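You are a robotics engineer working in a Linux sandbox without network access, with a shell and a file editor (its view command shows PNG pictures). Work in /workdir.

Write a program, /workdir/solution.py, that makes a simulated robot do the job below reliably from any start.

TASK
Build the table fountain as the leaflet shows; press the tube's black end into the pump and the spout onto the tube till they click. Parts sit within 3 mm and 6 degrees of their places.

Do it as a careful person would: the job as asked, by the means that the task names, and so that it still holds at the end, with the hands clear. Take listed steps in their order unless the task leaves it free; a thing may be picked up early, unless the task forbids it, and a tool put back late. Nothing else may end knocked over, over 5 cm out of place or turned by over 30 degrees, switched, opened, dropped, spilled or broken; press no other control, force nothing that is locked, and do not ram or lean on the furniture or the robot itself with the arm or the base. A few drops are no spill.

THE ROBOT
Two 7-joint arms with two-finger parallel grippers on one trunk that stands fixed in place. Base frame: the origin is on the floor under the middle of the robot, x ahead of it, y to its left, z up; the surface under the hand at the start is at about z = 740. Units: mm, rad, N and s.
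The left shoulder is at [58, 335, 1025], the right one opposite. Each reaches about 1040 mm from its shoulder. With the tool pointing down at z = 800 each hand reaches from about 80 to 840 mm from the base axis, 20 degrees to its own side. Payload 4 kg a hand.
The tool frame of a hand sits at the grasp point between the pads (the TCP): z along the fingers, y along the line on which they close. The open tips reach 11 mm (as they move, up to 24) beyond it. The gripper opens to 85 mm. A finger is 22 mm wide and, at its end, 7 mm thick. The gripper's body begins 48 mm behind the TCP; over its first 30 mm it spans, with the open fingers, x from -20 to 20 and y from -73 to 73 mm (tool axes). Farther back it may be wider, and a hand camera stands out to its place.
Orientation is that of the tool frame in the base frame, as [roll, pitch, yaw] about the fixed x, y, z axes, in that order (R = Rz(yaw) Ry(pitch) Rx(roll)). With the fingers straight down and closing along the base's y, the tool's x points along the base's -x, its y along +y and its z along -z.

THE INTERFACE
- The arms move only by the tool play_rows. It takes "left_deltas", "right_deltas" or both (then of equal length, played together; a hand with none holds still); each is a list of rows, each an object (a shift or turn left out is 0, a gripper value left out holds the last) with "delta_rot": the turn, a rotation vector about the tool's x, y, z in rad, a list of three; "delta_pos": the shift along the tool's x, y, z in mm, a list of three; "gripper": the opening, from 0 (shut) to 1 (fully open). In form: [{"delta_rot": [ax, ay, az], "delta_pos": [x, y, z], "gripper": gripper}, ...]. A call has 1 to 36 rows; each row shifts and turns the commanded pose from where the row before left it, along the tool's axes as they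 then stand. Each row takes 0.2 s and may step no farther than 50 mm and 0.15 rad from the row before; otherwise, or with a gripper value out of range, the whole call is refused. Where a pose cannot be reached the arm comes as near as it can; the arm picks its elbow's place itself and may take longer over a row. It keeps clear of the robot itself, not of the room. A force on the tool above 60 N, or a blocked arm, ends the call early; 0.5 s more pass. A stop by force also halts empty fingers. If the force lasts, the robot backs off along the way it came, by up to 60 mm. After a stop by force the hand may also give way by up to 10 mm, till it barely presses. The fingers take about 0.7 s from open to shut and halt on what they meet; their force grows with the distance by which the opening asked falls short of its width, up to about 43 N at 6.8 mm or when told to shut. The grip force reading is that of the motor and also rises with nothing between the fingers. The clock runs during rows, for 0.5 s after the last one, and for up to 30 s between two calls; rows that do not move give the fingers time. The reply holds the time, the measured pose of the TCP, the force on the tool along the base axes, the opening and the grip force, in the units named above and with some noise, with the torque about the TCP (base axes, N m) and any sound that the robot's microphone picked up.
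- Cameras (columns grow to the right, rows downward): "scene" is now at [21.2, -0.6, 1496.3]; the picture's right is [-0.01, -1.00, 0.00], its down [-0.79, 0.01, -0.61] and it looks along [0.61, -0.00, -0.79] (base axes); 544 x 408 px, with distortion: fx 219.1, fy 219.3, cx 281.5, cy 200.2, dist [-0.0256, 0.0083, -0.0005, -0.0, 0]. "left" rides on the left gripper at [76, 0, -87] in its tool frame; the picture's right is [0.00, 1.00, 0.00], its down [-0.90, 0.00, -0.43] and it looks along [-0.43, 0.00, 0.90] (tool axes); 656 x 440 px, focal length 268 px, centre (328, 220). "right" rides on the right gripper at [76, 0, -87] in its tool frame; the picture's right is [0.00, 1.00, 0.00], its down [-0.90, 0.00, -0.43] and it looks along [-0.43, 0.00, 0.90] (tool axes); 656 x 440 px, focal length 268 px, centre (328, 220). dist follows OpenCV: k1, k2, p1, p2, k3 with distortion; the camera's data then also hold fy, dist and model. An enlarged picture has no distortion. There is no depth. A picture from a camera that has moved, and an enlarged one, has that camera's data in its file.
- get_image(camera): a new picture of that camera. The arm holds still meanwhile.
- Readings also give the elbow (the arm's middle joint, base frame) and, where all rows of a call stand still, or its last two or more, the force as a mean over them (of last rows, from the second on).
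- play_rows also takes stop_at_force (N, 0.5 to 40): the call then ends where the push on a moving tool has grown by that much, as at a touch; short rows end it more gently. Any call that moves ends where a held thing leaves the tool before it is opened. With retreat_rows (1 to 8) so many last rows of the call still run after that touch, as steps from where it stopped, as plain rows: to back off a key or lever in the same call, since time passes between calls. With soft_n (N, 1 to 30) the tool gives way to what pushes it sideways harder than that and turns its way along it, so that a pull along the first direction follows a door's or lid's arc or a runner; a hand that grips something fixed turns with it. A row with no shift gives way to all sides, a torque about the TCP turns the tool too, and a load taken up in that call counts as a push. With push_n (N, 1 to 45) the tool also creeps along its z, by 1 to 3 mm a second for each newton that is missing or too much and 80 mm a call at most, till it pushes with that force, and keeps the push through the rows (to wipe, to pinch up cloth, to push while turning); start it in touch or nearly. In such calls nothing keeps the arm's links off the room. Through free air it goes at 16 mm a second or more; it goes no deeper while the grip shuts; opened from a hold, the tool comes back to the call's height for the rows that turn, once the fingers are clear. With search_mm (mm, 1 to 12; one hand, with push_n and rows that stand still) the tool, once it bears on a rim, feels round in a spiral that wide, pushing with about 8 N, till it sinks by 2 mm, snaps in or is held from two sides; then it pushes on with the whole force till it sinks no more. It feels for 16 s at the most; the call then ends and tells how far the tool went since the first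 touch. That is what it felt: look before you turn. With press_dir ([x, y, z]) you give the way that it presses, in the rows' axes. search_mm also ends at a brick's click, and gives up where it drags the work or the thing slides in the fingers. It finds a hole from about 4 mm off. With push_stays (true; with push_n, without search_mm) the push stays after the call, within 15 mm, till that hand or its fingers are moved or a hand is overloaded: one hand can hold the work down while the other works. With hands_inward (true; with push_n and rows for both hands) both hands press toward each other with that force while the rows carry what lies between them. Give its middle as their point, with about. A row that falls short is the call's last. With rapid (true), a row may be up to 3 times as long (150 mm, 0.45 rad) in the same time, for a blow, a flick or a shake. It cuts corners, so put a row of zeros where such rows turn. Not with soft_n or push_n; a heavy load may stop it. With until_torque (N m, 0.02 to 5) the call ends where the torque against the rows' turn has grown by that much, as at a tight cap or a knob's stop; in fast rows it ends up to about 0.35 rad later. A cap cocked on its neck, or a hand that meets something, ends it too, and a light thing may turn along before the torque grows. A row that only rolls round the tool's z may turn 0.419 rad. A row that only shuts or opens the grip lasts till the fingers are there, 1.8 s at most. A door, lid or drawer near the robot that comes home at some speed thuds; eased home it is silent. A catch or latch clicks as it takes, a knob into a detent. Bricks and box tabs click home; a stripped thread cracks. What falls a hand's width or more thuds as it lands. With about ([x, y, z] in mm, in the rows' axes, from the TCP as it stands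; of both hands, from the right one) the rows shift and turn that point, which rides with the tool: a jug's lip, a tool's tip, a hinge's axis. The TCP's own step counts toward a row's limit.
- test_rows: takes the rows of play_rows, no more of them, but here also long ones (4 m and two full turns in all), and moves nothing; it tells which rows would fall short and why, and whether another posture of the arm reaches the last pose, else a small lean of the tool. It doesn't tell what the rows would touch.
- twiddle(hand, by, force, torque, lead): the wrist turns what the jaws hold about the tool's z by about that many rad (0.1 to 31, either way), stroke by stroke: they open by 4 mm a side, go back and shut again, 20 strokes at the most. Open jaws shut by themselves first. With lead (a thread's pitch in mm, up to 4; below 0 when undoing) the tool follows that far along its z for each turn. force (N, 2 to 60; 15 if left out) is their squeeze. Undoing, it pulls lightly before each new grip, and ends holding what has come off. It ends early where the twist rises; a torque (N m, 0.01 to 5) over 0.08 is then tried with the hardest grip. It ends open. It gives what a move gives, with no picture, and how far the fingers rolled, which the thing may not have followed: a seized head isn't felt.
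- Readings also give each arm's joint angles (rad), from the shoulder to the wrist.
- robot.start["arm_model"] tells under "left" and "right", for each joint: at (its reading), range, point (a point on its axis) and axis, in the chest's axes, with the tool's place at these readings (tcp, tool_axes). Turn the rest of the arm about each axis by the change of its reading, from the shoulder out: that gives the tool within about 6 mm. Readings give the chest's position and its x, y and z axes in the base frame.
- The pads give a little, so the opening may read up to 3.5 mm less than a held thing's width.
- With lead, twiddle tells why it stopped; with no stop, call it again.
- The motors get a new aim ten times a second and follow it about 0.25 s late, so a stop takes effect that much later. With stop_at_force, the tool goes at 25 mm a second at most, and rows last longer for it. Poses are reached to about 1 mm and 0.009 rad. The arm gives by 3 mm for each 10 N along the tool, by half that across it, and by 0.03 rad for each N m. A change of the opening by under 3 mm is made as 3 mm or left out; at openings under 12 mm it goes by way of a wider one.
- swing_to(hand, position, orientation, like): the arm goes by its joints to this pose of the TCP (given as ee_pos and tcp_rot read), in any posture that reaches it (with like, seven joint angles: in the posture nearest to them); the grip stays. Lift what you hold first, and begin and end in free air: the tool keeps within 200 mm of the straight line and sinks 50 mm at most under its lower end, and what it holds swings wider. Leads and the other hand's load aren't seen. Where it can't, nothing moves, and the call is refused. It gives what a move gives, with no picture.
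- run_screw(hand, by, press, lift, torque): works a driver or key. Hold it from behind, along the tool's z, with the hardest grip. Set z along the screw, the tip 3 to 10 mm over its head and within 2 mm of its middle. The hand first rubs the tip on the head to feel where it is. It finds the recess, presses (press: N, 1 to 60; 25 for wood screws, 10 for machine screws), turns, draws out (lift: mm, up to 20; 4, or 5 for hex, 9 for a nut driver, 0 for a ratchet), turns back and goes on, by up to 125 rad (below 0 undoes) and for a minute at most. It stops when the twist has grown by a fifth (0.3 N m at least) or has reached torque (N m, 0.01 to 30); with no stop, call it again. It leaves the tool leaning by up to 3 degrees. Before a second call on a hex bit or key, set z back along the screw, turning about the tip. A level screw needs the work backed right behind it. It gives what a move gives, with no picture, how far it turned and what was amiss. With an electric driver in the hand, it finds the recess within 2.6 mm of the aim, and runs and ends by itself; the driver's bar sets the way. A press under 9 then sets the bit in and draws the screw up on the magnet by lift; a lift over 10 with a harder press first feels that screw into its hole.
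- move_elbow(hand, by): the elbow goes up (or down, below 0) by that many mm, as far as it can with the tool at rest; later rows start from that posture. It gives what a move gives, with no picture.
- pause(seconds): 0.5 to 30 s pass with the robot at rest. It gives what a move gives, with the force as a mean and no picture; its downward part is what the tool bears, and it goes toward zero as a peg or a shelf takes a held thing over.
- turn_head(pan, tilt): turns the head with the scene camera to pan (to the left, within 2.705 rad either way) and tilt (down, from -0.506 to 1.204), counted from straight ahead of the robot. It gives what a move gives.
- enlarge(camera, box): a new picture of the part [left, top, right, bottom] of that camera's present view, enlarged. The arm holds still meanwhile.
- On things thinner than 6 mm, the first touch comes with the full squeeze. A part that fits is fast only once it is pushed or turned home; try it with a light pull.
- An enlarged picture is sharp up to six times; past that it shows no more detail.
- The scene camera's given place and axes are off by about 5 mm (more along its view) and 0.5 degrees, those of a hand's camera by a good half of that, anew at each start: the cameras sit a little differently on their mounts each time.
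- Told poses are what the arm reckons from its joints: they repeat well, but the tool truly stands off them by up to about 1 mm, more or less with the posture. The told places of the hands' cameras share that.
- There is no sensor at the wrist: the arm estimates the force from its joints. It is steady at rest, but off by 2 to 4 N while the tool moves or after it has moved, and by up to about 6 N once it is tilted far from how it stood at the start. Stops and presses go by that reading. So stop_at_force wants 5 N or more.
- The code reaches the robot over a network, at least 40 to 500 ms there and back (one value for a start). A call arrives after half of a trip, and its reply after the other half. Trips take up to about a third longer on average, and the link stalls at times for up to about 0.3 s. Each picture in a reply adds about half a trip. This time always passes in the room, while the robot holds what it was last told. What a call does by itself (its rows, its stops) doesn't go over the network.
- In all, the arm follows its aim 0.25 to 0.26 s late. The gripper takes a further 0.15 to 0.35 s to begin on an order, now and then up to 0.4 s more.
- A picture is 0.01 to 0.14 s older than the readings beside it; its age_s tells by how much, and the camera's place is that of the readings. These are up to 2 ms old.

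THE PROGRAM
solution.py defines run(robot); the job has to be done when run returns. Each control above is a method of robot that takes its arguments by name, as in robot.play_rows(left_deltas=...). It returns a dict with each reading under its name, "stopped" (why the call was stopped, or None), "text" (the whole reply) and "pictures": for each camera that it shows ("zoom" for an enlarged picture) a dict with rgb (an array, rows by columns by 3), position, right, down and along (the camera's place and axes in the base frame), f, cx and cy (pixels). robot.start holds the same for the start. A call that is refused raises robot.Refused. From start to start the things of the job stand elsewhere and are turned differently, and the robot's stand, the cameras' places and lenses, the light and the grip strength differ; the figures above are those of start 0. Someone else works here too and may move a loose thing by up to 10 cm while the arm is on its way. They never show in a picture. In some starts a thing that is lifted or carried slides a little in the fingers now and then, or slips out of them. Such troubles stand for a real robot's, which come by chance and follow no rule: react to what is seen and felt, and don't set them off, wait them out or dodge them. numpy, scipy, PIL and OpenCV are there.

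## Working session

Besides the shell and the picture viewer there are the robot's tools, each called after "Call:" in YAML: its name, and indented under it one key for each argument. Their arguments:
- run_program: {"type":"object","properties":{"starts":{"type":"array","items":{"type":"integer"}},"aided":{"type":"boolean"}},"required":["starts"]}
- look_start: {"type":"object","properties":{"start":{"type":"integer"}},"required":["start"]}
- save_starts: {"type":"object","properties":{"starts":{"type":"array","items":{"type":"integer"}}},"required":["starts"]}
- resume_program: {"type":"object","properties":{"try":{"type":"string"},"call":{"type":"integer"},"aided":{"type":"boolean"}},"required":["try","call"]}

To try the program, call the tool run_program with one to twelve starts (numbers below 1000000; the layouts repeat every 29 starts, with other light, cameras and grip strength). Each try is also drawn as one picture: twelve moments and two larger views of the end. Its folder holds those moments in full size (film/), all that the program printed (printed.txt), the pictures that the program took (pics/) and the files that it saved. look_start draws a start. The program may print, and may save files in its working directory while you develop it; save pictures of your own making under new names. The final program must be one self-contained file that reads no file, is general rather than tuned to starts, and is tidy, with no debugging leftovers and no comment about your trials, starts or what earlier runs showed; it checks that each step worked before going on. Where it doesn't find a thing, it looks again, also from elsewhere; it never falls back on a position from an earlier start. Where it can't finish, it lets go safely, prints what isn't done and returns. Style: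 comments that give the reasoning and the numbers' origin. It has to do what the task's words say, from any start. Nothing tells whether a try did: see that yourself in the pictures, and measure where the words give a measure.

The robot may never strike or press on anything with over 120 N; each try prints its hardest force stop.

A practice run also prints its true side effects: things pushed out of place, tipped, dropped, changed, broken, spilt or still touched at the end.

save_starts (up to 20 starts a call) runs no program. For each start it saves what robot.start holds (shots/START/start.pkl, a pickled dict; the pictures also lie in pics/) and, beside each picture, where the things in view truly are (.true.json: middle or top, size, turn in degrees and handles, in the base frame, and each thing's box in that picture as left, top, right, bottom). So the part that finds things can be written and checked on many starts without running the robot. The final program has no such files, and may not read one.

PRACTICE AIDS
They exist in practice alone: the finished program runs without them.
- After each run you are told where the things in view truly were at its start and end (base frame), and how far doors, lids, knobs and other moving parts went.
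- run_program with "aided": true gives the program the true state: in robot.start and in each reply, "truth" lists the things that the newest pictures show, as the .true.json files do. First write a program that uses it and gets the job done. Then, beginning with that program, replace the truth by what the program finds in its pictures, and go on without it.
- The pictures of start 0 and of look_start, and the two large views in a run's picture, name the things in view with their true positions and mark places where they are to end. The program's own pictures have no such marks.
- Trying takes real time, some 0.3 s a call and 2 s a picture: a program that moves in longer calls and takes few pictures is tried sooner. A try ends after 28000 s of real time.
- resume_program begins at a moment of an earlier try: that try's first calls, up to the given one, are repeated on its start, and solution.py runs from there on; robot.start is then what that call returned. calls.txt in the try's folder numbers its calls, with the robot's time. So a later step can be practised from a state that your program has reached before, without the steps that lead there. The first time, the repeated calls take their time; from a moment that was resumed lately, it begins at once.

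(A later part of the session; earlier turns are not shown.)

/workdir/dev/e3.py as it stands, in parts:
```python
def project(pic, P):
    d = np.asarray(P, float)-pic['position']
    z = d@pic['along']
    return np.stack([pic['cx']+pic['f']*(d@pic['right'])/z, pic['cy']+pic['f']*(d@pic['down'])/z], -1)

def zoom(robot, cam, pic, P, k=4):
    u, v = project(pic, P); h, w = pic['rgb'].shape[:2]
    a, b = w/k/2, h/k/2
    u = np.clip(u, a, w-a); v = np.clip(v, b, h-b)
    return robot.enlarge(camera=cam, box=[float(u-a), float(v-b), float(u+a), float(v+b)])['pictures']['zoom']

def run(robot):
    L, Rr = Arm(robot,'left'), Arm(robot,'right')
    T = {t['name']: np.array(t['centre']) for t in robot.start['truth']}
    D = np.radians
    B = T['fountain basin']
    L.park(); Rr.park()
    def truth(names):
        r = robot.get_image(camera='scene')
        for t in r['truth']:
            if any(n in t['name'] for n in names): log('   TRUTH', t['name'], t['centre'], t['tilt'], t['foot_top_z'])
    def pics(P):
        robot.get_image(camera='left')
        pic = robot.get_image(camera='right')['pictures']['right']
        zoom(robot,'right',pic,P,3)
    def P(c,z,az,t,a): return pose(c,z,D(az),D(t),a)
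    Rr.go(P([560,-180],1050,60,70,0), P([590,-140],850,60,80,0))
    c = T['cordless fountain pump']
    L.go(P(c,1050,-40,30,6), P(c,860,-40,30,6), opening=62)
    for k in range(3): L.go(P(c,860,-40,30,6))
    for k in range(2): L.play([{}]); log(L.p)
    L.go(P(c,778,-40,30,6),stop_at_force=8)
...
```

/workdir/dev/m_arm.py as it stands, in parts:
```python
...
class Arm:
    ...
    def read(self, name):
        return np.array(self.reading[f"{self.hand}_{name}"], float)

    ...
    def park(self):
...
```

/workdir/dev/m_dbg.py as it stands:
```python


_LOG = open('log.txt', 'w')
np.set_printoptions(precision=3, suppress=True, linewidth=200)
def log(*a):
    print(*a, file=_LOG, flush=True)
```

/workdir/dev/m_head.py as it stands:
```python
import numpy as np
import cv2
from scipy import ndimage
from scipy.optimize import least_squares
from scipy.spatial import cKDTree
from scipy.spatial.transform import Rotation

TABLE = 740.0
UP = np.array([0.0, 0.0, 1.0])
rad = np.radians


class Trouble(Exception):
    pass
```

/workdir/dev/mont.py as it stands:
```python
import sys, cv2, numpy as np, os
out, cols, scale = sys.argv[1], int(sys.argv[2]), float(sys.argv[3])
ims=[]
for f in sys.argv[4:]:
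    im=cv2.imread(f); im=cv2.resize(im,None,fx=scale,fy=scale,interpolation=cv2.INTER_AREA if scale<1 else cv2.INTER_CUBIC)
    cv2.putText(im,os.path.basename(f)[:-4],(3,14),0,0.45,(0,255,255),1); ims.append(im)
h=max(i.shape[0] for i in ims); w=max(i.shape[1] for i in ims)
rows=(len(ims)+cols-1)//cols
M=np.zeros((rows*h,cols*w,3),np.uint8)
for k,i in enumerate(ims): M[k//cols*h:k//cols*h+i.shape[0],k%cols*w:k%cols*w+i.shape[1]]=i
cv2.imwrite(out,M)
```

```bash
cd /workdir; cat runs/008*/log.txt | grep -v "TRUTH pump\|TRUTH tube block" | awk '!/ go / || ++n%3==0' | cut -c1-150 | head -120; ls runs/008*/pics/*.png | xargs -n1 basename | tr '\n' ' '
```

```text
dict_keys(['stopped', 'text', 'clock', 'left_ee_pos', 'left_tcp_rot', 'left_wrist_force', 'left_wrist_torque', 'left_grip_width', 'left_grip_force', '
left go [641.6 222.  885.8] [-30.  55.] err [0.3 0.9 0.1] [-0.001 -0.002  0.002] F [-0.5  0.2 -0.3] w 50.8 t 74.9
left grip 0 29.2 43.0 F [0.  1.9 0.6]
left go [ 669.6   26.  1075.8] [-30.  55.] err [-0.5  0.7 -1.6] [-0.001  0.002  0.003] F [-1.8  0.1 -0.8] w 29.2 t 84.4
left go [ 669.6   26.  1065.8] [-30.  55.] err [-0.4  0.2  0.2] [-0.     0.002  0.004] F [-0.7  0.   0. ] w 29.2 t 87.5
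   TEXT stopped in row 25 (left hand): the force on the tool changed by as much as was asked; the commanded pose now lies on the row's line, as far al
seat 749.223493040396
   TRUTH brass riser tube [680.0, 20.0, 880.0] 0 [779.0, 981.0]
left grip 51 51.6 0.1 F [-2.   0.9 -0.6]
left go [ 628.   50. 1060.] [-30.  55.] err [-0.  -0.5 -0.2] [ 0.    -0.004  0.003] F [-2.1  0.2 -1.2] w 51.6 t 103.2
   TRUTH brass riser tube [680.0, 20.0, 880.0] 0 [779.0, 981.0]
park q [-0.822 -0.173 -0.264  1.902 -0.243  0.915  0.391] [-0.48 -0.17  0.01  1.91 -0.14  0.9   0.28]
left go [ 507.9 -238.4  842.8] [-75.  55.] err [ 0.   0.2 -0.3] [-0.     0.003  0.006] F [-0.2  0.5  1.7] w 48.4 t 113.2
left grip 0 26.4 43.2 F [0.1 0.8 1.5]
right go [ 600. -130.  900.] [ 60. 105.] err [ 2.1 -0.3  0.7] [-0.001 -0.007  0.   ] F [-2.5 -2.  -1.2] w 85.2 t 127.7
   TRUTH large fountain dish [680.0, 20.0, 1003.0] 0 [989.0, 1016.0]
   TEXT stopped in row 18 (left hand): the force on the tool changed by as much as was asked; the commanded pose now lies on the row's line, as far al
left go [672.3  29.2 844.8] [-50.  55.] err [ 1.1 -0.2  4.9] [0.002 0.005 0.006] F [-1.1  1.3  0.3] w 26.0 t 138.6
seat 816.923493040396
   TRUTH large fountain dish [681.0, 19.0, 830.0] 0 [817.0, 843.0]
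   TRUTH brass riser tube [680.0, 20.0, 880.0] 0 [779.0, 981.0]
left grip 48 48.4 0.0 F [-0.8  0.8 -0.5]
   TRUTH large fountain dish [681.0, 19.0, 830.0] 0 [817.0, 843.0]
   TRUTH brass riser tube [680.0, 20.0, 880.0] 0 [779.0, 981.0]
left go [490.9  56.8 835.8] [-80.  55.] err [ 0.9 -0.2 -2.2] [0.002 0.002 0.001] F [-1.3  1.5  1.1] w 52.4 t 145.7
left go [490.9  56.8 835.8] [-80.  55.] err [-0.5 -0.2  0.3] [0.002 0.    0.001] F [-1.7  1.   1.2] w 52.4 t 148.0
left grip 0 31.6 42.7 F [-1.   1.9  1.9]
left go [ 670.8   27.7 1015.8] [-40.  55.] err [ 0.1 -0.6  0.2] [-0.     0.     0.003] F [-0.9  1.8  0. ] w 31.6 t 158.9
   TRUTH white glazed bead [680.0, 19.0, 1002.0] 1 [990.0, 1014.0]
   TEXT stopped in row 16 (left hand): the force on the tool changed by as much as was asked; the commanded pose now lies on the row's line, as far al
left go [670.8  27.7 863.8] [-40.  55.] err [ 1.1 -0.   5.3] [-0.002  0.005  0.005] F [-1.4 -0.1  0.8] w 31.6 t 167.9
seat 843.323493040396
   TRUTH white glazed bead [681.0, 20.0, 855.0] 1 [843.0, 867.0]
   TRUTH brass riser tube [680.0, 20.0, 880.0] 0 [779.0, 981.0]
left grip 52 52.4 0.0 F [-1.4  0.1  0.8]
   TRUTH white glazed bead [681.0, 20.0, 855.0] 0 [843.0, 867.0]
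   TRUTH brass riser tube [680.0, 20.0, 880.0] 0 [779.0, 981.0]
right go [ 420. -480. 1120.] [-15.  30.] err [-0.8 -1.  -1.1] [-0.002  0.     0.   ] F [ 0.8 -0.9 -0.1] w 85.2 t 178.4
park q [-0.777 -0.175 -0.229  1.906 -0.223  0.909  0.372] [-0.48 -0.17  0.01  1.91 -0.14  0.9   0.28]
left go [ 699.1 -185.2  844.7] [-55.  45.] err [ 0.8 -0.1  0.8] [-0.007 -0.002 -0.001] F [-1.4 -0.5 -0.5] w 48.4 t 183.9
left grip 0 26.8 42.8 F [-0.1  0.1 -0.2]
left go [ 672.3   29.2 1034.7] [-50.  45.] err [-0.5  1.   0.2] [-0.001 -0.002 -0.003] F [-1.9  0.3 -1. ] w 26.8 t 192.9
left go [ 672.3   29.2 1024.7] [-50.  45.] err [ 0.  -0.4  0.1] [0.003 0.004 0.001] F [-1.3  0.5 -0.7] w 26.8 t 199.3
   TRUTH middle fountain dish [680.0, 20.0, 1003.0] 1 [990.0, 1017.0]
   TRUTH middle mould piece [620.0, -458.0, 779.0] 0 [740.0, 818.0]
   TEXT stopped in row 13 (left hand): the force on the tool changed by as much as was asked; the commanded pose now lies on the row's line, as far al
seat 866.5512626584708
   TRUTH middle fountain dish [680.0, 21.0, 880.0] 0 [866.0, 894.0]
   TRUTH brass riser tube [680.0, 20.0, 880.0] 0 [779.0, 981.0]
   TRUTH middle mould piece [620.0, -458.0, 779.0] 0 [740.0, 818.0]
left grip 48 48.4 0.1 F [-0.4  1.2 -0.1]
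left go [ 641.4   66.  1060. ] [-50.  45.] err [0.2 0.3 1. ] [-0.005 -0.001  0.004] F [-0.5 -0.8 -0.6] w 48.0 t 209.9
   TRUTH middle fountain dish [679.0, 21.0, 880.0] 0 [867.0, 893.0]
   TRUTH brass riser tube [680.0, 20.0, 880.0] 0 [779.0, 981.0]
   TRUTH middle mould piece [620.0, -458.0, 779.0] 0 [740.0, 818.0]
left go [895.  270.  837.7] [ 0. 45.] err [ 0.2  0.  -0.2] [ 0.003 -0.005 -0.005] F [0.7 0.1 0.1] w 52.0 t 215.1
   TEXT stopped in row 2 (left hand): the force on the tool changed by as much as was asked; the commanded pose now lies on the row's line, as far alo
left grip 0 0.0 34.7 F [-1.5 -1.   0.8]
left go [ 669.6   26.  1017.7] [-30.  45.] err [0.3 0.4 0.2] [-0.001 -0.005  0.   ] F [-3.   0.9  0.4] w 0.0 t 225.1
   TRUTH brown glazed bead [908.0, 276.0, 752.0] 0 [740.0, 764.0]
   TEXT stopped in row 3 (left hand): the force on the tool changed by as much as was asked; the commanded pose now lies on the row's line, as far alo
seat 978.3512626584709
   TRUTH brown glazed bead [908.0, 276.0, 752.0] 0 [740.0, 764.0]
   TRUTH brass riser tube [680.0, 20.0, 880.0] 0 [779.0, 981.0]
left grip 52 52.0 0.0 F [-0.5  0.3  0.4]
left go [ 628.   50. 1060.] [-30.  45.] err [-0.4  0.   0.4] [ 0.    -0.001 -0.004] F [-1.4  0.4 -0.8] w 52.0 t 230.9
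   TRUTH brown glazed bead [908.0, 276.0, 752.0] 0 [740.0, 764.0]
   TRUTH brass riser tube [680.0, 20.0, 880.0] 0 [779.0, 981.0]
left go [736.2 181.1 844.7] [-10.  45.] err [ 0.1  0.4 -0.2] [-0.003 -0.007 -0.001] F [-1.4 -0.7 -0.9] w 48.0 t 235.5
   TEXT stopped in row 2 (left hand): the force on the tool changed by as much as was asked; the commanded pose now lies on the row's line, as far alo
left grip 0 27.6 42.3 F [-0.5 -1.3  1. ]
left go [ 669.6   26.  1034.7] [-30.  45.] err [0.7 0.9 0.5] [ 0.005  0.002 -0.001] F [-2.7  0.7 -0.8] w 27.6 t 244.2
left go [ 669.6   26.  1024.7] [-30.  45.] err [-0.5 -0.6 -0.4] [ 0.002 -0.    -0.001] F [-1.6 -0.2 -1.6] w 27.6 t 246.7
   TRUTH small fountain dish [680.0, 19.0, 997.0] 0 [983.0, 1010.0]
seat 913.9512626584709
   TRUTH small fountain dish [682.0, 19.0, 921.0] 0 [907.0, 934.0]
   TRUTH brass riser tube [681.0, 20.0, 880.0] 0 [779.0, 981.0]
left grip 48 48.4 0.1 F [-0.9  0.  -1.5]
left go [ 628.   50. 1060.] [-30.  45.] err [ 0.3 -0.2 -1.4] [ 0.002  0.002 -0.001] F [-0.5  0.7  0.6] w 48.4 t 256.2
   TRUTH small fountain dish [680.0, 19.0, 906.0] 0 [893.0, 919.0]
   TRUTH brass riser tube [680.0, 20.0, 880.0] 0 [779.0, 981.0]
left go [567.1 417.  839.3] [-30.  30.] err [ 0.2 -0.4  0.1] [-0.002 -0.003  0.001] F [-0.5  0.1  1.3] w 52.4 t 261.8
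left grip 0 31.6 42.9 F [-1.3  0.2  0.8]
left go [ 673.1   24.  1019.3] [-30.  30.] err [0.6 1.3 0.9] [ 0.001  0.001 -0.001] F [-1.4 -0.1 -0.5] w 31.6 t 272.5
   TRUTH blue glazed bead [680.0, 20.0, 1001.0] 0 [989.0, 1013.0]
seat 938.2153903091735
   TRUTH blue glazed bead [680.0, 20.0, 949.0] 0 [937.0, 961.0]
   TRUTH brass riser tube [680.0, 20.0, 880.0] 0 [779.0, 981.0]
left grip 52 52.4 0.1 F [-1.9 -1.7  1.8]
left go [628.   50.  987.9] [-30.  30.] err [-0.1 -0.3 -0.3] [-0.004  0.003  0.006] F [-1.1 -1.3  1. ] w 52.4 t 279.2
   TRUTH blue glazed bead [681.0, 20.0, 931.0] 0 [919.0, 943.0]
   TRUTH brass riser tube [680.0, 20.0, 880.0] 0 [779.0, 981.0]
left go [410.   26.9 840.3] [-60.  30.] err [0.9 1.4 0.5] [ 0.006 -0.004 -0.002] F [-1.9  0.1  0.5] w 52.4 t 284.0
left go [410.   26.9 770.3] [-60.  30.] err [-0.6 -0.2  0.4] [-0.003  0.003 -0.001] F [-2.3  2.   0.8] w 52.4 t 289.4
left grip 0 30.4 42.9 F [-2.   2.   1.4]
left go [ 673.1   24.  1020.3] [-30.  30.] err [-0.3 -0.4 -0.2] [ 0.004 -0.001 -0.001] F [-1.4  0.5  0.5] w 30.4 t 295.8
   TRUTH bud spout [680.0, 20.0, 1008.0] 0 [989.0, 1026.0]
   TEXT stopped in row 4 (left hand): the force on the tool changed by as much as was asked; the commanded pose now lies on the row's line, as far alo
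seat 970.9153903091735
   TRUTH brass riser tube [680.0, 20.0, 880.0] 0 [779.0, 981.0]
   TRUTH bud spout [680.0, 20.0, 989.0] 0 [970.0, 1007.0]
left go [673.1  24.  999.2] [-30.  30.] err [0.8 0.  1.9] [0.    0.002 0.   ] F [-1.   0.9  4.6] w 30.4 t 300.3
left go [673.9  23.8 999. ] [-30.  30.] err [ 0.2 -0.2  1.9] [0.001 0.004 0.001] F [-1.7  1.4 11.2] w 30.4 t 303.2
   TEXT None ['heard: snap']
left go [674.5  23.1 998.7] [-30.  31.] err [-0.2  0.   0.9] [-0.005  0.005 -0.001] F [-2.9  0.1 16.8] w 30.4 t 306.1
left grip 51 51.2 0.1 F [-0.8 -0.3  1.1]
   TRUTH brass riser tube [680.0, 20.0, 880.0] 0 [779.0, 981.0]
   TRUTH bud spout [680.0, 20.0, 988.0] 0 [969.0, 1006.0]
069_left.png 073_left.png 079_left.png 080_right.png 081_zoom.png 082_scene.png 085_left.png 086_scene.png 090_scene.png 095_left.png 099_left.png 106_left.png 107_right.png 108_zoom.png 109_scene.png 112_left.png 113_scene.png 117_scene.png 122_left.png 126_left.png 132_left.png 133_right.png 134_zoom.png 135_scene.png 137_left.png 138_scene.png 142_scene.png 149_left.png 152_left.png 158_left.png 159_right.png 160_zoom.png 161_scene.png 163_left.png 164_scene.png 168_scene.png 172_left.png 175_left.png 179_left.png 180_right.png 181_zoom.png 182_scene.png 184_left.png 185_scene.png 189_scene.png 194_left.png 197_left.png 203_left.png 204_right.png 205_zoom.png 206_scene.png 208_left.png 209_scene.png 213_scene.png 217_left.png 220_left.png 225_left.png 226_right.png 227_zoom.png 228_scene.png 230_left.png 231_scene.png 235_scene.png 240_left.png 243_left.png 248_left.png 249_right.png 250_zoom.png 251_scene.png 253_left.png 254_scene.png 263_right.png 264_zoom.png 268_scene.png 269_right.png 270_zoom.png 
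```

```bash
cd /workdir/runs/008*/pics;  python3 /workdir/dev/mont.py /tmp/m2.png 4 0.62 073_left.png 079_left.png 081_zoom.png 085_left.png 099_left.png 108_zoom.png 112_left.png 126_left.png 134_zoom.png 160_zoom.png 175_left.png 205_zoom.png 220_left.png 243_left.png 250_zoom.png 270_zoom.png
```

```text
(no output)
```

View /tmp/m2.png

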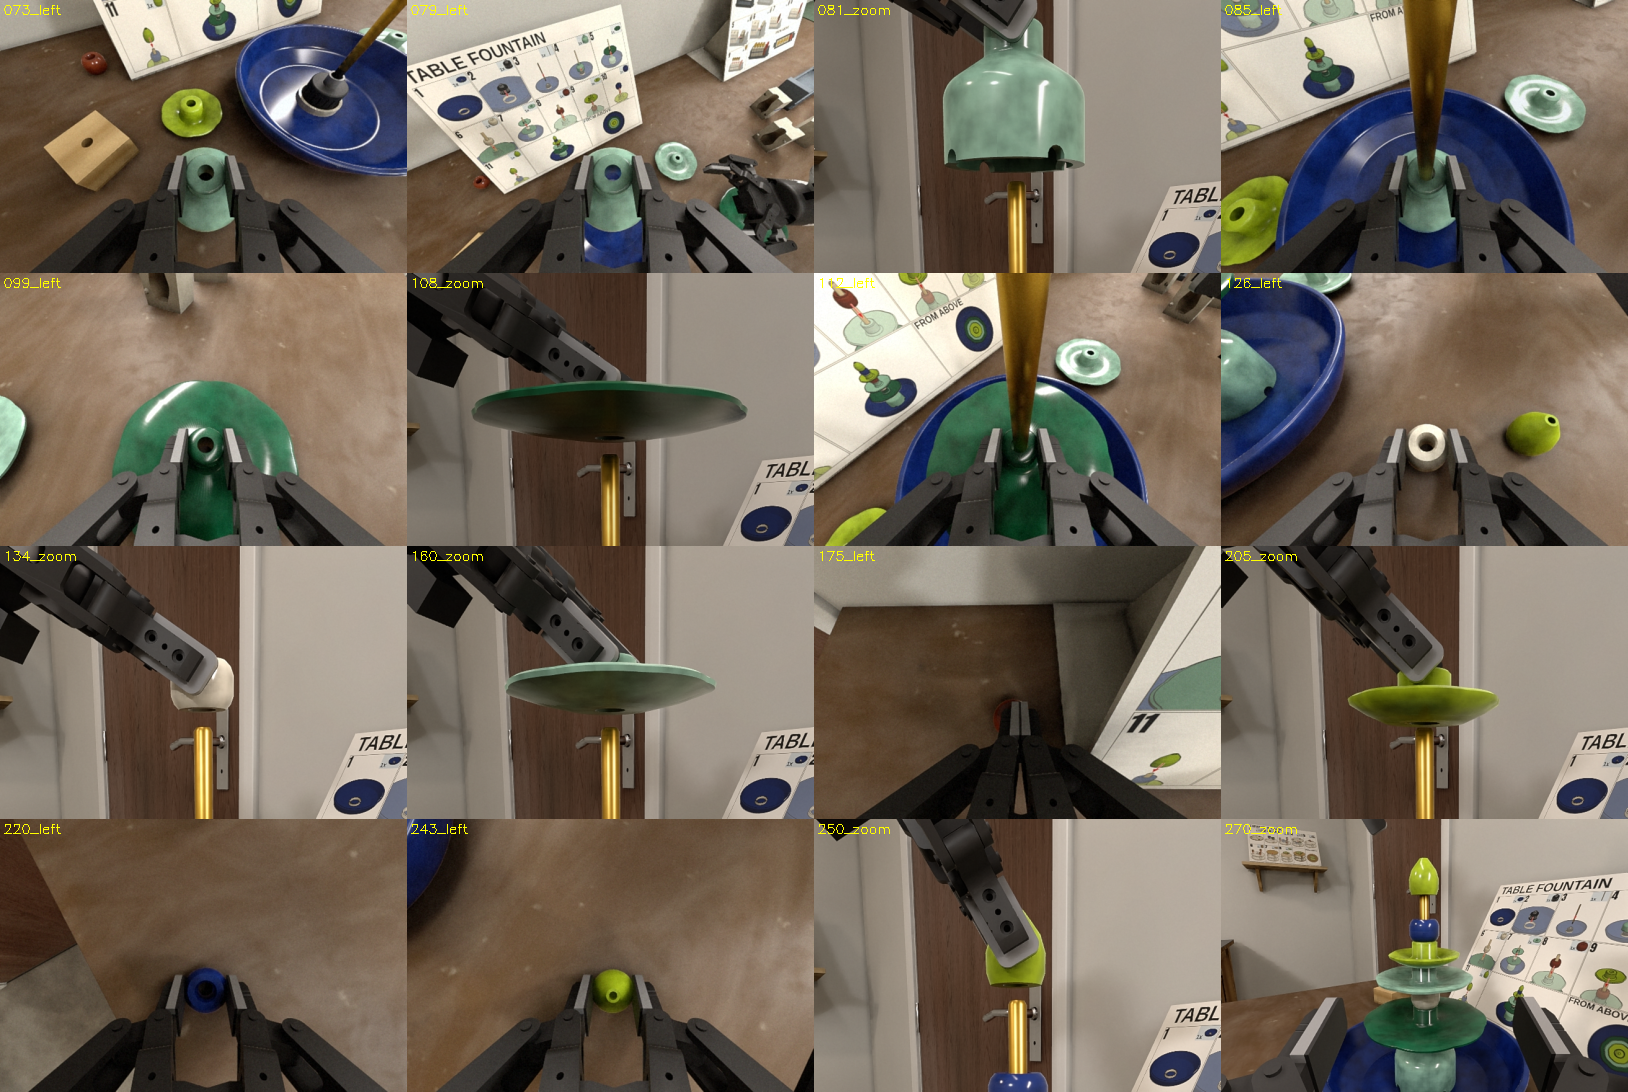

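```bash
cd /workdir && python3 - <<'EOF'
s=open('dev/e3.py').read()
head=s[:s.index('def run')]
open('dev/e5.py','w').write(head+'''
def run(robot):
    L, Rr = Arm(robot,'left'), Arm(robot,'right')
    L.park(); Rr.park()
    robot.turn_head(pan=0, tilt=0.87)
    pic = robot.get_image(camera='scene')['pictures']['scene']
    for ys in ((-60,560),(-620,60)):
        P = np.array([[x,y,z] for x,z in ((290,740),(1000,740),(800,960)) for y in ys])
        uv = project(pic,P); lo,hi = np.clip(uv.min(0),0,None), np.minimum(uv.max(0),[544,408])
        robot.enlarge(camera='scene', box=[float(v) for v in (*lo,*hi)])
    B = [t['centre'] for t in robot.start['truth'] if 'basin' in t['name']][0]
    zoom(robot,'scene',pic,np.array(B)+[270,0,110],4)
''')
EOF
cat dev/m_head.py dev/m_dbg.py dev/m_kin.py dev/m_arm.py dev/e5.py > solution.py
```

```text
(no output)
```

Call:
run_program:
  starts: [1,3,5,7,8,11,12,14,17,19]
  aided: true

```text
start 1: the program ran to its end; ended at 18 s after 7 calls; force stops 0; side effects: none; picture: runs/009_start1/film.png
truly, at the start (base frame, mm): cordless fountain pump middle [574.0, 361.0, 761.0], turned 140.0 degrees; pump cover middle [642.0, 253.0, 774.0], turned 64.0 degrees; large fountain dish middle [549.0, -258.0, 753.0], turned -52.0 degrees; middle fountain dish middle [724.0, -156.0, 753.0], turned -95.0 degrees; brown glazed bead middle [480.0, 309.0, 752.0], turned -123.0 degrees; small fountain dish middle [750.0, 220.0, 753.0], turned -90.0 degrees; blue glazed bead middle [418.0, 146.0, 752.0], turned 39.0 degrees; brass riser tube middle [765.0, 328.0, 847.0], turned 109.0 degrees; bud spout middle [420.0, 48.0, 758.0], turned 64.0 degrees; middle mould piece middle [570.0, -408.0, 779.0], turned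 80.0 degrees; fountain basin middle [630.0, 70.0, 765.0], turned -90.0 degrees; keyed mould end middle [530.0, -502.0, 779.0], turned -80.0 degrees; tube block middle [765.0, 328.0, 757.0], turned -71.0 degrees; socketed mould end middle [650.0, -495.0, 779.0], turned -102.0 degrees
truly, at the end (base frame, mm): cordless fountain pump middle [574.0, 361.0, 761.0], turned 140.0 degrees; pump cover middle [642.0, 253.0, 774.0], turned 64.0 degrees; large fountain dish middle [549.0, -258.0, 753.0], turned -52.0 degrees; white glazed bead middle [755.0, 501.0, 752.0], turned 87.0 degrees; middle fountain dish middle [724.0, -156.0, 753.0], turned -95.0 degrees; brown glazed bead middle [480.0, 309.0, 752.0], turned -123.0 degrees; small fountain dish middle [750.0, 220.0, 753.0], turned -90.0 degrees; blue glazed bead middle [418.0, 146.0, 752.0], turned 39.0 degrees; brass riser tube middle [765.0, 328.0, 847.0], turned 109.0 degrees; bud spout middle [420.0, 48.0, 758.0], turned 64.0 degrees; keyed mould end middle [530.0, -502.0, 779.0], turned -80.0 degrees; middle mould piece middle [570.0, -408.0, 779.0], turned 80.0 degrees; slip funnel middle [525.0, -625.0, 769.0], turned -90.0 degrees; socketed mould end middle [650.0, -495.0, 779.0], turned -102.0 degrees; slip funnel middle [525.0, -671.0, 769.0], turned -90.0 degrees; slip funnel middle [525.0, -717.0, 769.0], turned -90.0 degrees

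start 3: the program ran to its end; ended at 21 s after 9 calls; force stops 0; side effects: none; picture: runs/009_start3/film.png
truly, at the start (base frame, mm): cordless fountain pump middle [473.0, -82.0, 761.0], turned -100.0 degrees; pump cover middle [651.0, 128.0, 774.0], turned -70.0 degrees; large fountain dish middle [600.0, -377.0, 753.0], turned -88.0 degrees; white glazed bead middle [735.0, 167.0, 752.0], turned 1.0 degrees; middle fountain dish middle [770.0, -297.0, 753.0], turned -73.0 degrees; brown glazed bead middle [721.0, 308.0, 752.0], turned 149.0 degrees; small fountain dish middle [867.0, 228.0, 753.0], turned -19.0 degrees; blue glazed bead middle [523.0, 151.0, 752.0], turned -114.0 degrees; brass riser tube middle [743.0, 232.0, 847.0], turned 98.0 degrees; bud spout middle [422.0, -227.0, 758.0], turned -121.0 degrees; tube block middle [743.0, 232.0, 757.0], turned -82.0 degrees; fountain basin middle [680.0, -80.0, 765.0], turned -90.0 degrees
truly, at the end (base frame, mm): cordless fountain pump middle [473.0, -82.0, 761.0], turned -100.0 degrees; pump cover middle [651.0, 128.0, 774.0], turned -70.0 degrees; large fountain dish middle [600.0, -377.0, 753.0], turned -88.0 degrees; white glazed bead middle [735.0, 167.0, 752.0], turned 1.0 degrees; middle fountain dish middle [770.0, -297.0, 753.0], turned -73.0 degrees; brown glazed bead middle [721.0, 308.0, 752.0], turned 149.0 degrees; small fountain dish middle [867.0, 228.0, 753.0], turned -19.0 degrees; blue glazed bead middle [523.0, 151.0, 752.0], turned -114.0 degrees; brass riser tube middle [743.0, 232.0, 847.0], turned 98.0 degrees; bud spout middle [422.0, -227.0, 758.0], turned -121.0 degrees; middle mould piece middle [620.0, -558.0, 779.0], turned 80.0 degrees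; keyed mould end middle [581.0, -651.0, 779.0], turned -80.0 degrees

start 5: the program ran to its end; ended at 18 s after 8 calls; force stops 0; side effects: none; picture: runs/009_start5/film.png
truly, at the start (base frame, mm): cordless fountain pump middle [542.0, 239.0, 761.0], turned -70.0 degrees; pump cover middle [414.0, 106.0, 774.0], turned 125.0 degrees; large fountain dish middle [520.0, -278.0, 753.0], turned -111.0 degrees; white glazed bead middle [757.0, 362.0, 752.0], turned 94.0 degrees; middle fountain dish middle [762.0, -299.0, 753.0], turned -123.0 degrees; brown glazed bead middle [907.0, 282.0, 752.0], turned -22.0 degrees; small fountain dish middle [780.0, 224.0, 753.0], turned 176.0 degrees; blue glazed bead middle [411.0, 235.0, 752.0], turned 31.0 degrees; brass riser tube middle [677.0, 256.0, 847.0], turned 87.0 degrees; bud spout middle [639.0, 178.0, 758.0], turned 110.0 degrees; fountain basin middle [680.0, 20.0, 765.0], turned -90.0 degrees; middle mould piece middle [620.0, -458.0, 779.0], turned 80.0 degrees; tube block middle [677.0, 256.0, 757.0], turned -93.0 degrees
truly, at the end (base frame, mm): cordless fountain pump middle [542.0, 239.0, 761.0], turned -70.0 degrees; pump cover middle [414.0, 106.0, 774.0], turned 125.0 degrees; large fountain dish middle [520.0, -278.0, 753.0], turned -111.0 degrees; white glazed bead middle [757.0, 362.0, 752.0], turned 94.0 degrees; middle fountain dish middle [762.0, -299.0, 753.0], turned -123.0 degrees; brown glazed bead middle [907.0, 282.0, 752.0], turned -22.0 degrees; small fountain dish middle [780.0, 224.0, 753.0], turned 176.0 degrees; blue glazed bead middle [411.0, 235.0, 752.0], turned 31.0 degrees; brass riser tube middle [677.0, 256.0, 847.0], turned 87.0 degrees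; bud spout middle [639.0, 178.0, 758.0], turned 110.0 degrees; keyed mould end middle [580.0, -551.0, 779.0], turned -80.0 degrees; middle mould piece middle [620.0, -458.0, 779.0], turned 80.0 degrees; slip funnel middle [575.0, -675.0, 769.0], turned -90.0 degrees; socketed mould end middle [700.0, -545.0, 779.0], turned -102.0 degrees

start 7: the program ran to its end; ended at 16 s after 7 calls; force stops 0; side effects: none; picture: runs/009_start7/film.png
truly, at the start (base frame, mm): cordless fountain pump middle [483.0, 162.0, 761.0], turned 5.0 degrees; pump cover middle [571.0, 441.0, 774.0], turned -18.0 degrees; large fountain dish middle [480.0, -170.0, 753.0], turned -79.0 degrees; white glazed bead middle [528.0, 229.0, 752.0], turned -17.0 degrees; middle fountain dish middle [737.0, -135.0, 753.0], turned -80.0 degrees; brown glazed bead middle [592.0, 228.0, 752.0], turned -68.0 degrees; small fountain dish middle [778.0, 228.0, 753.0], turned -96.0 degrees; blue glazed bead middle [888.0, 371.0, 752.0], turned 110.0 degrees; brass riser tube middle [711.0, 325.0, 847.0], turned 91.0 degrees; bud spout middle [477.0, 1.0, 758.0], turned -166.0 degrees; fountain basin middle [680.0, 70.0, 765.0], turned -90.0 degrees; tube block middle [711.0, 325.0, 757.0], turned -89.0 degrees; middle mould piece middle [620.0, -408.0, 779.0], turned 80.0 degrees
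truly, at the end (base frame, mm): cordless fountain pump middle [483.0, 162.0, 761.0], turned 5.0 degrees; pump cover middle [571.0, 441.0, 774.0], turned -18.0 degrees; large fountain dish middle [480.0, -170.0, 753.0], turned -79.0 degrees; white glazed bead middle [528.0, 229.0, 752.0], turned -17.0 degrees; middle fountain dish middle [737.0, -135.0, 753.0], turned -80.0 degrees; brown glazed bead middle [592.0, 228.0, 752.0], turned -68.0 degrees; small fountain dish middle [778.0, 228.0, 753.0], turned -96.0 degrees; blue glazed bead middle [888.0, 371.0, 752.0], turned 110.0 degrees; brass riser tube middle [711.0, 325.0, 847.0], turned 91.0 degrees; bud spout middle [477.0, 1.0, 758.0], turned -166.0 degrees; keyed mould end middle [580.0, -502.0, 779.0], turned -80.0 degrees; middle mould piece middle [620.0, -408.0, 779.0], turned 80.0 degrees; slip funnel middle [575.0, -625.0, 769.0], turned -90.0 degrees; slip funnel middle [575.0, -671.0, 769.0], turned -90.0 degrees; socketed mould end middle [700.0, -495.0, 779.0], turned -102.0 degrees

start 8: the program ran to its end; ended at 18 s after 8 calls; force stops 0; side effects: none; picture: runs/009_start8/film.png
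truly, at the start (base frame, mm): cordless fountain pump middle [455.0, -75.0, 761.0], turned -170.0 degrees; pump cover middle [562.0, 305.0, 774.0], turned -171.0 degrees; large fountain dish middle [549.0, -265.0, 753.0], turned 47.0 degrees; white glazed bead middle [814.0, 289.0, 752.0], turned -72.0 degrees; middle fountain dish middle [735.0, -155.0, 753.0], turned -90.0 degrees; brown glazed bead middle [366.0, 196.0, 752.0], turned -7.0 degrees; small fountain dish middle [697.0, 190.0, 753.0], turned -87.0 degrees; blue glazed bead middle [737.0, 422.0, 752.0], turned 154.0 degrees; brass riser tube middle [735.0, 281.0, 847.0], turned 93.0 degrees; bud spout middle [770.0, -261.0, 758.0], turned -101.0 degrees; middle mould piece middle [570.0, -458.0, 779.0], turned 80.0 degrees; fountain basin middle [630.0, 20.0, 765.0], turned -90.0 degrees; keyed mould end middle [530.0, -551.0, 779.0], turned -80.0 degrees; socketed mould end middle [650.0, -545.0, 779.0], turned -102.0 degrees
truly, at the end (base frame, mm): cordless fountain pump middle [455.0, -75.0, 761.0], turned -170.0 degrees; pump cover middle [562.0, 305.0, 774.0], turned -171.0 degrees; large fountain dish middle [549.0, -265.0, 753.0], turned 47.0 degrees; white glazed bead middle [814.0, 289.0, 752.0], turned -72.0 degrees; middle fountain dish middle [735.0, -155.0, 753.0], turned -90.0 degrees; brown glazed bead middle [366.0, 196.0, 752.0], turned -7.0 degrees; small fountain dish middle [697.0, 190.0, 753.0], turned -87.0 degrees; blue glazed bead middle [737.0, 422.0, 752.0], turned 154.0 degrees; brass riser tube middle [735.0, 281.0, 847.0], turned 93.0 degrees; bud spout middle [770.0, -261.0, 758.0], turned -101.0 degrees; keyed mould end middle [530.0, -551.0, 779.0], turned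 -80.0 degrees; middle mould piece middle [570.0, -458.0, 779.0], turned 80.0 degrees; slip funnel middle [525.0, -675.0, 769.0], turned -90.0 degrees; socketed mould end middle [650.0, -545.0, 779.0], turned -102.0 degrees; slip funnel middle [525.0, -721.0, 769.0], turned -90.0 degrees

start 11: the program ran to its end; ended at 19 s after 8 calls; force stops 0; side effects: none; picture: runs/009_start11/film.png
truly, at the start (base frame, mm): cordless fountain pump middle [367.0, 72.0, 761.0], turned -13.0 degrees; pump cover middle [587.0, 51.0, 774.0], turned -90.0 degrees; large fountain dish middle [518.0, -438.0, 753.0], turned 63.0 degrees; white glazed bead middle [505.0, 44.0, 752.0], turned 68.0 degrees; middle fountain dish middle [696.0, -374.0, 753.0], turned -72.0 degrees; brown glazed bead middle [545.0, 127.0, 752.0], turned -104.0 degrees; small fountain dish middle [442.0, 211.0, 753.0], turned -172.0 degrees; blue glazed bead middle [597.0, 277.0, 752.0], turned 129.0 degrees; brass riser tube middle [676.0, 139.0, 847.0], turned 86.0 degrees; bud spout middle [443.0, -184.0, 758.0], turned 173.0 degrees; tube block middle [676.0, 138.0, 757.0], turned -94.0 degrees; fountain basin middle [630.0, -130.0, 765.0], turned -90.0 degrees; middle mould piece middle [571.0, -608.0, 779.0], turned 80.0 degrees
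truly, at the end (base frame, mm): cordless fountain pump middle [367.0, 72.0, 761.0], turned -13.0 degrees; pump cover middle [587.0, 51.0, 774.0], turned -90.0 degrees; large fountain dish middle [518.0, -438.0, 753.0], turned 63.0 degrees; white glazed bead middle [505.0, 44.0, 752.0], turned 68.0 degrees; middle fountain dish middle [696.0, -374.0, 753.0], turned -72.0 degrees; brown glazed bead middle [545.0, 127.0, 752.0], turned -104.0 degrees; small fountain dish middle [442.0, 211.0, 753.0], turned -172.0 degrees; blue glazed bead middle [597.0, 277.0, 752.0], turned 129.0 degrees; brass riser tube middle [676.0, 139.0, 847.0], turned 86.0 degrees; bud spout middle [443.0, -184.0, 758.0], turned 173.0 degrees; middle mould piece middle [571.0, -608.0, 779.0], turned 80.0 degrees; keyed mould end middle [531.0, -701.0, 779.0], turned -80.0 degrees

start 12: the program ran to its end; ended at 15 s after 7 calls; force stops 0; side effects: none; picture: runs/009_start12/film.png
truly, at the start (base frame, mm): cordless fountain pump middle [405.0, 156.0, 761.0], turned -47.0 degrees; pump cover middle [698.0, 402.0, 774.0], turned 144.0 degrees; large fountain dish middle [577.0, -286.0, 753.0], turned -60.0 degrees; white glazed bead middle [491.0, 100.0, 752.0], turned 31.0 degrees; middle fountain dish middle [747.0, -157.0, 753.0], turned -89.0 degrees; brown glazed bead middle [477.0, 38.0, 752.0], turned -104.0 degrees; small fountain dish middle [781.0, 208.0, 753.0], turned -104.0 degrees; blue glazed bead middle [503.0, 279.0, 752.0], turned 122.0 degrees; brass riser tube middle [668.0, 236.0, 847.0], turned 116.0 degrees; bud spout middle [710.0, -288.0, 758.0], turned 1.0 degrees; fountain basin middle [680.0, 20.0, 765.0], turned -90.0 degrees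; middle mould piece middle [620.0, -458.0, 779.0], turned 80.0 degrees; tube block middle [668.0, 236.0, 757.0], turned -64.0 degrees
truly, at the end (base frame, mm): cordless fountain pump middle [405.0, 156.0, 761.0], turned -47.0 degrees; pump cover middle [698.0, 402.0, 774.0], turned 144.0 degrees; large fountain dish middle [577.0, -286.0, 753.0], turned -60.0 degrees; white glazed bead middle [491.0, 100.0, 752.0], turned 31.0 degrees; middle fountain dish middle [747.0, -157.0, 753.0], turned -89.0 degrees; brown glazed bead middle [477.0, 38.0, 752.0], turned -104.0 degrees; small fountain dish middle [781.0, 208.0, 753.0], turned -104.0 degrees; blue glazed bead middle [503.0, 279.0, 752.0], turned 122.0 degrees; brass riser tube middle [668.0, 236.0, 847.0], turned 116.0 degrees; bud spout middle [710.0, -288.0, 758.0], turned 1.0 degrees; keyed mould end middle [580.0, -552.0, 779.0], turned -80.0 degrees; middle mould piece middle [620.0, -458.0, 779.0], turned 80.0 degrees; slip funnel middle [575.0, -675.0, 769.0], turned -90.0 degrees; socketed mould end middle [700.0, -545.0, 779.0], turned -102.0 degrees

start 14: the program ran to its end; ended at 18 s after 8 calls; force stops 0; side effects: none; picture: runs/009_start14/film.png
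truly, at the start (base frame, mm): cordless fountain pump middle [485.0, -155.0, 761.0], turned 98.0 degrees; pump cover middle [755.0, 325.0, 774.0], turned -153.0 degrees; large fountain dish middle [594.0, -338.0, 753.0], turned -176.0 degrees; white glazed bead middle [485.0, 151.0, 752.0], turned -10.0 degrees; middle fountain dish middle [750.0, -235.0, 753.0], turned -82.0 degrees; brown glazed bead middle [540.0, 298.0, 752.0], turned -128.0 degrees; small fountain dish middle [745.0, 161.0, 753.0], turned -117.0 degrees; blue glazed bead middle [524.0, 203.0, 752.0], turned 86.0 degrees; brass riser tube middle [640.0, 218.0, 847.0], turned 76.0 degrees; bud spout middle [501.0, -40.0, 758.0], turned -129.0 degrees; tube block middle [640.0, 218.0, 757.0], turned -104.0 degrees; fountain basin middle [680.0, -30.0, 765.0], turned -90.0 degrees
truly, at the end (base frame, mm): cordless fountain pump middle [485.0, -155.0, 761.0], turned 98.0 degrees; pump cover middle [755.0, 325.0, 774.0], turned -153.0 degrees; large fountain dish middle [594.0, -338.0, 753.0], turned -176.0 degrees; white glazed bead middle [485.0, 151.0, 752.0], turned -10.0 degrees; middle fountain dish middle [750.0, -235.0, 753.0], turned -82.0 degrees; brown glazed bead middle [540.0, 298.0, 752.0], turned -128.0 degrees; small fountain dish middle [745.0, 161.0, 753.0], turned -117.0 degrees; blue glazed bead middle [524.0, 203.0, 752.0], turned 86.0 degrees; brass riser tube middle [640.0, 218.0, 847.0], turned 76.0 degrees; bud spout middle [501.0, -40.0, 758.0], turned -129.0 degrees; keyed mould end middle [580.0, -602.0, 779.0], turned -80.0 degrees; middle mould piece middle [620.0, -508.0, 779.0], turned 80.0 degrees

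start 17: the program ran to its end; ended at 14 s after 7 calls; force stops 0; side effects: none; picture: runs/009_start17/film.png
truly, at the start (base frame, mm): cordless fountain pump middle [802.0, 182.0, 761.0], turned -6.0 degrees; pump cover middle [477.0, -1.0, 774.0], turned -46.0 degrees; large fountain dish middle [564.0, -290.0, 753.0], turned -3.0 degrees; white glazed bead middle [606.0, 322.0, 752.0], turned 51.0 degrees; middle fountain dish middle [738.0, -303.0, 753.0], turned -81.0 degrees; brown glazed bead middle [516.0, 109.0, 752.0], turned 45.0 degrees; small fountain dish middle [751.0, 305.0, 753.0], turned -169.0 degrees; blue glazed bead middle [588.0, 244.0, 752.0], turned 161.0 degrees; brass riser tube middle [661.0, 158.0, 847.0], turned 82.0 degrees; bud spout middle [520.0, -145.0, 758.0], turned 40.0 degrees; fountain basin middle [680.0, -80.0, 765.0], turned -90.0 degrees; middle mould piece middle [620.0, -558.0, 779.0], turned 80.0 degrees
truly, at the end (base frame, mm): cordless fountain pump middle [802.0, 182.0, 761.0], turned -6.0 degrees; pump cover middle [477.0, -1.0, 774.0], turned -46.0 degrees; large fountain dish middle [564.0, -290.0, 753.0], turned -3.0 degrees; white glazed bead middle [606.0, 322.0, 752.0], turned 51.0 degrees; middle fountain dish middle [738.0, -303.0, 753.0], turned -81.0 degrees; brown glazed bead middle [516.0, 109.0, 752.0], turned 45.0 degrees; small fountain dish middle [751.0, 305.0, 753.0], turned -169.0 degrees; blue glazed bead middle [588.0, 244.0, 752.0], turned 161.0 degrees; brass riser tube middle [661.0, 158.0, 847.0], turned 82.0 degrees; bud spout middle [520.0, -145.0, 758.0], turned 40.0 degrees; middle mould piece middle [620.0, -558.0, 779.0], turned 80.0 degrees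; keyed mould end middle [581.0, -651.0, 779.0], turned -80.0 degrees

start 19: the program ran to its end; ended at 17 s after 7 calls; force stops 0; side effects: none; picture: runs/009_start19/film.png
truly, at the start (base frame, mm): cordless fountain pump middle [872.0, 196.0, 761.0], turned 7.0 degrees; pump cover middle [659.0, 356.0, 774.0], turned -106.0 degrees; large fountain dish middle [454.0, -256.0, 753.0], turned -166.0 degrees; white glazed bead middle [396.0, 148.0, 752.0], turned -21.0 degrees; middle fountain dish middle [638.0, -310.0, 753.0], turned 84.0 degrees; brown glazed bead middle [535.0, 271.0, 752.0], turned -64.0 degrees; small fountain dish middle [620.0, 162.0, 753.0], turned -171.0 degrees; blue glazed bead middle [394.0, -47.0, 752.0], turned -158.0 degrees; brass riser tube middle [679.0, 254.0, 847.0], turned 91.0 degrees; bud spout middle [457.0, -132.0, 758.0], turned -7.0 degrees; fountain basin middle [630.0, -30.0, 765.0], turned -90.0 degrees; tube block middle [679.0, 254.0, 757.0], turned -89.0 degrees; leaflet middle [881.0, -111.0, 873.0], turned -90.0 degrees; middle mould piece middle [570.0, -508.0, 779.0], turned 80.0 degrees
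truly, at the end (base frame, mm): cordless fountain pump middle [872.0, 196.0, 761.0], turned 7.0 degrees; pump cover middle [659.0, 356.0, 774.0], turned -106.0 degrees; large fountain dish middle [454.0, -256.0, 753.0], turned -166.0 degrees; white glazed bead middle [396.0, 148.0, 752.0], turned -21.0 degrees; middle fountain dish middle [638.0, -310.0, 753.0], turned 84.0 degrees; brown glazed bead middle [535.0, 271.0, 752.0], turned -64.0 degrees; small fountain dish middle [620.0, 162.0, 753.0], turned -171.0 degrees; blue glazed bead middle [394.0, -47.0, 752.0], turned -158.0 degrees; brass riser tube middle [679.0, 254.0, 847.0], turned 91.0 degrees; bud spout middle [457.0, -132.0, 758.0], turned -7.0 degrees; middle mould piece middle [570.0, -508.0, 779.0], turned 80.0 degrees; keyed mould end middle [530.0, -602.0, 779.0], turned -80.0 degrees; socketed mould end middle [650.0, -595.0, 779.0], turned -102.0 degrees; slip funnel middle [525.0, -725.0, 769.0], turned -90.0 degrees
```

```bash
cd /workdir; ls runs; ls runs/009*/pics; python3 dev/mont.py /tmp/m.png 4 0.75 $(for d in runs/009* runs/01[0-8]*; do ls $d/pics/*zoom.png | tail -1; done);  python3 dev/mont.py /tmp/m2.png 4 0.75 $(for d in runs/009* runs/01[0-4]*; do ls $d/pics/*zoom.png | head -2; done)
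```

```text
002_start0
003_start0
004_start0
005_start0
006_start0
007_start0
008_start0
009_start1
009_start11
009_start12
009_start14
009_start17
009_start19
009_start3
009_start5
009_start7
009_start8
runs/009_start1/pics:
000_left.json
000_left.png
000_right.json
000_right.png
000_scene.json
000_scene.png
006_scene.json
006_scene.png
007_zoom.json
007_zoom.png
008_zoom.json
008_zoom.png
009_zoom.json
009_zoom.png

runs/009_start11/pics:
000_left.json
000_left.png
000_right.json
000_right.png
000_scene.json
000_scene.png
008_scene.json
008_scene.png
009_zoom.json
009_zoom.png
010_zoom.json
010_zoom.png
011_zoom.json
011_zoom.png

runs/009_start12/pics:
000_left.json
000_left.png
000_right.json
000_right.png
000_scene.json
000_scene.png
006_scene.json
006_scene.png
007_zoom.json
007_zoom.png
008_zoom.json
008_zoom.png
009_zoom.json
009_zoom.png

runs/009_start14/pics:
000_left.json
000_left.png
000_right.json
000_right.png
000_scene.json
000_scene.png
007_scene.json
007_scene.png
008_zoom.json
008_zoom.png
009_zoom.json
009_zoom.png
010_zoom.json
010_zoom.png

runs/009_start17/pics:
000_left.json
000_left.png
000_right.json
000_right.png
000_scene.json
000_scene.png
006_scene.json
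006_scene.png
007_zoom.json
007_zoom.png
008_zoom.json
008_zoom.png
009_zoom.json
009_zoom.png

runs/009_start19/pics:
000_left.json
000_left.png
000_right.json
000_right.png
000_scene.json
000_scene.png
006_scene.json
006_scene.png
007_zoom.json
007_zoom.png
008_zoom.json
008_zoom.png
009_zoom.json
009_zoom.png

runs/009_start3/pics:
000_left.json
000_left.png
000_right.json
000_right.png
000_scene.json
000_scene.png
008_scene.json
008_scene.png
009_zoom.json
009_zoom.png
010_zoom.json
010_zoom.png
011_zoom.json
011_zoom.png

runs/009_start5/pics:
000_left.json
000_left.png
000_right.json
000_right.png
000_scene.json
000_scene.png
007_scene.json
007_scene.png
008_zoom.json
008_zoom.png
009_zoom.json
009_zoom.png
010_zoom.json
010_zoom.png

runs/009_start7/pics:
000_left.json
000_left.png
000_right.json
000_right.png
000_scene.json
000_scene.png
006_scene.json
006_scene.png
007_zoom.json
007_zoom.png
008_zoom.json
008_zoom.png
009_zoom.json
009_zoom.png

runs/009_start8/pics:
000_left.json
000_left.png
000_right.json
000_right.png
000_scene.json
000_scene.png
007_scene.json
007_scene.png
008_zoom.json
008_zoom.png
009_zoom.json
009_zoom.png
010_zoom.json
010_zoom.pngls: cannot access 'runs/01[0-8]*/pics/*zoom.png': No such file or directory
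ls: cannot access 'runs/01[0-4]*/pics/*zoom.png': No such file or directory
```

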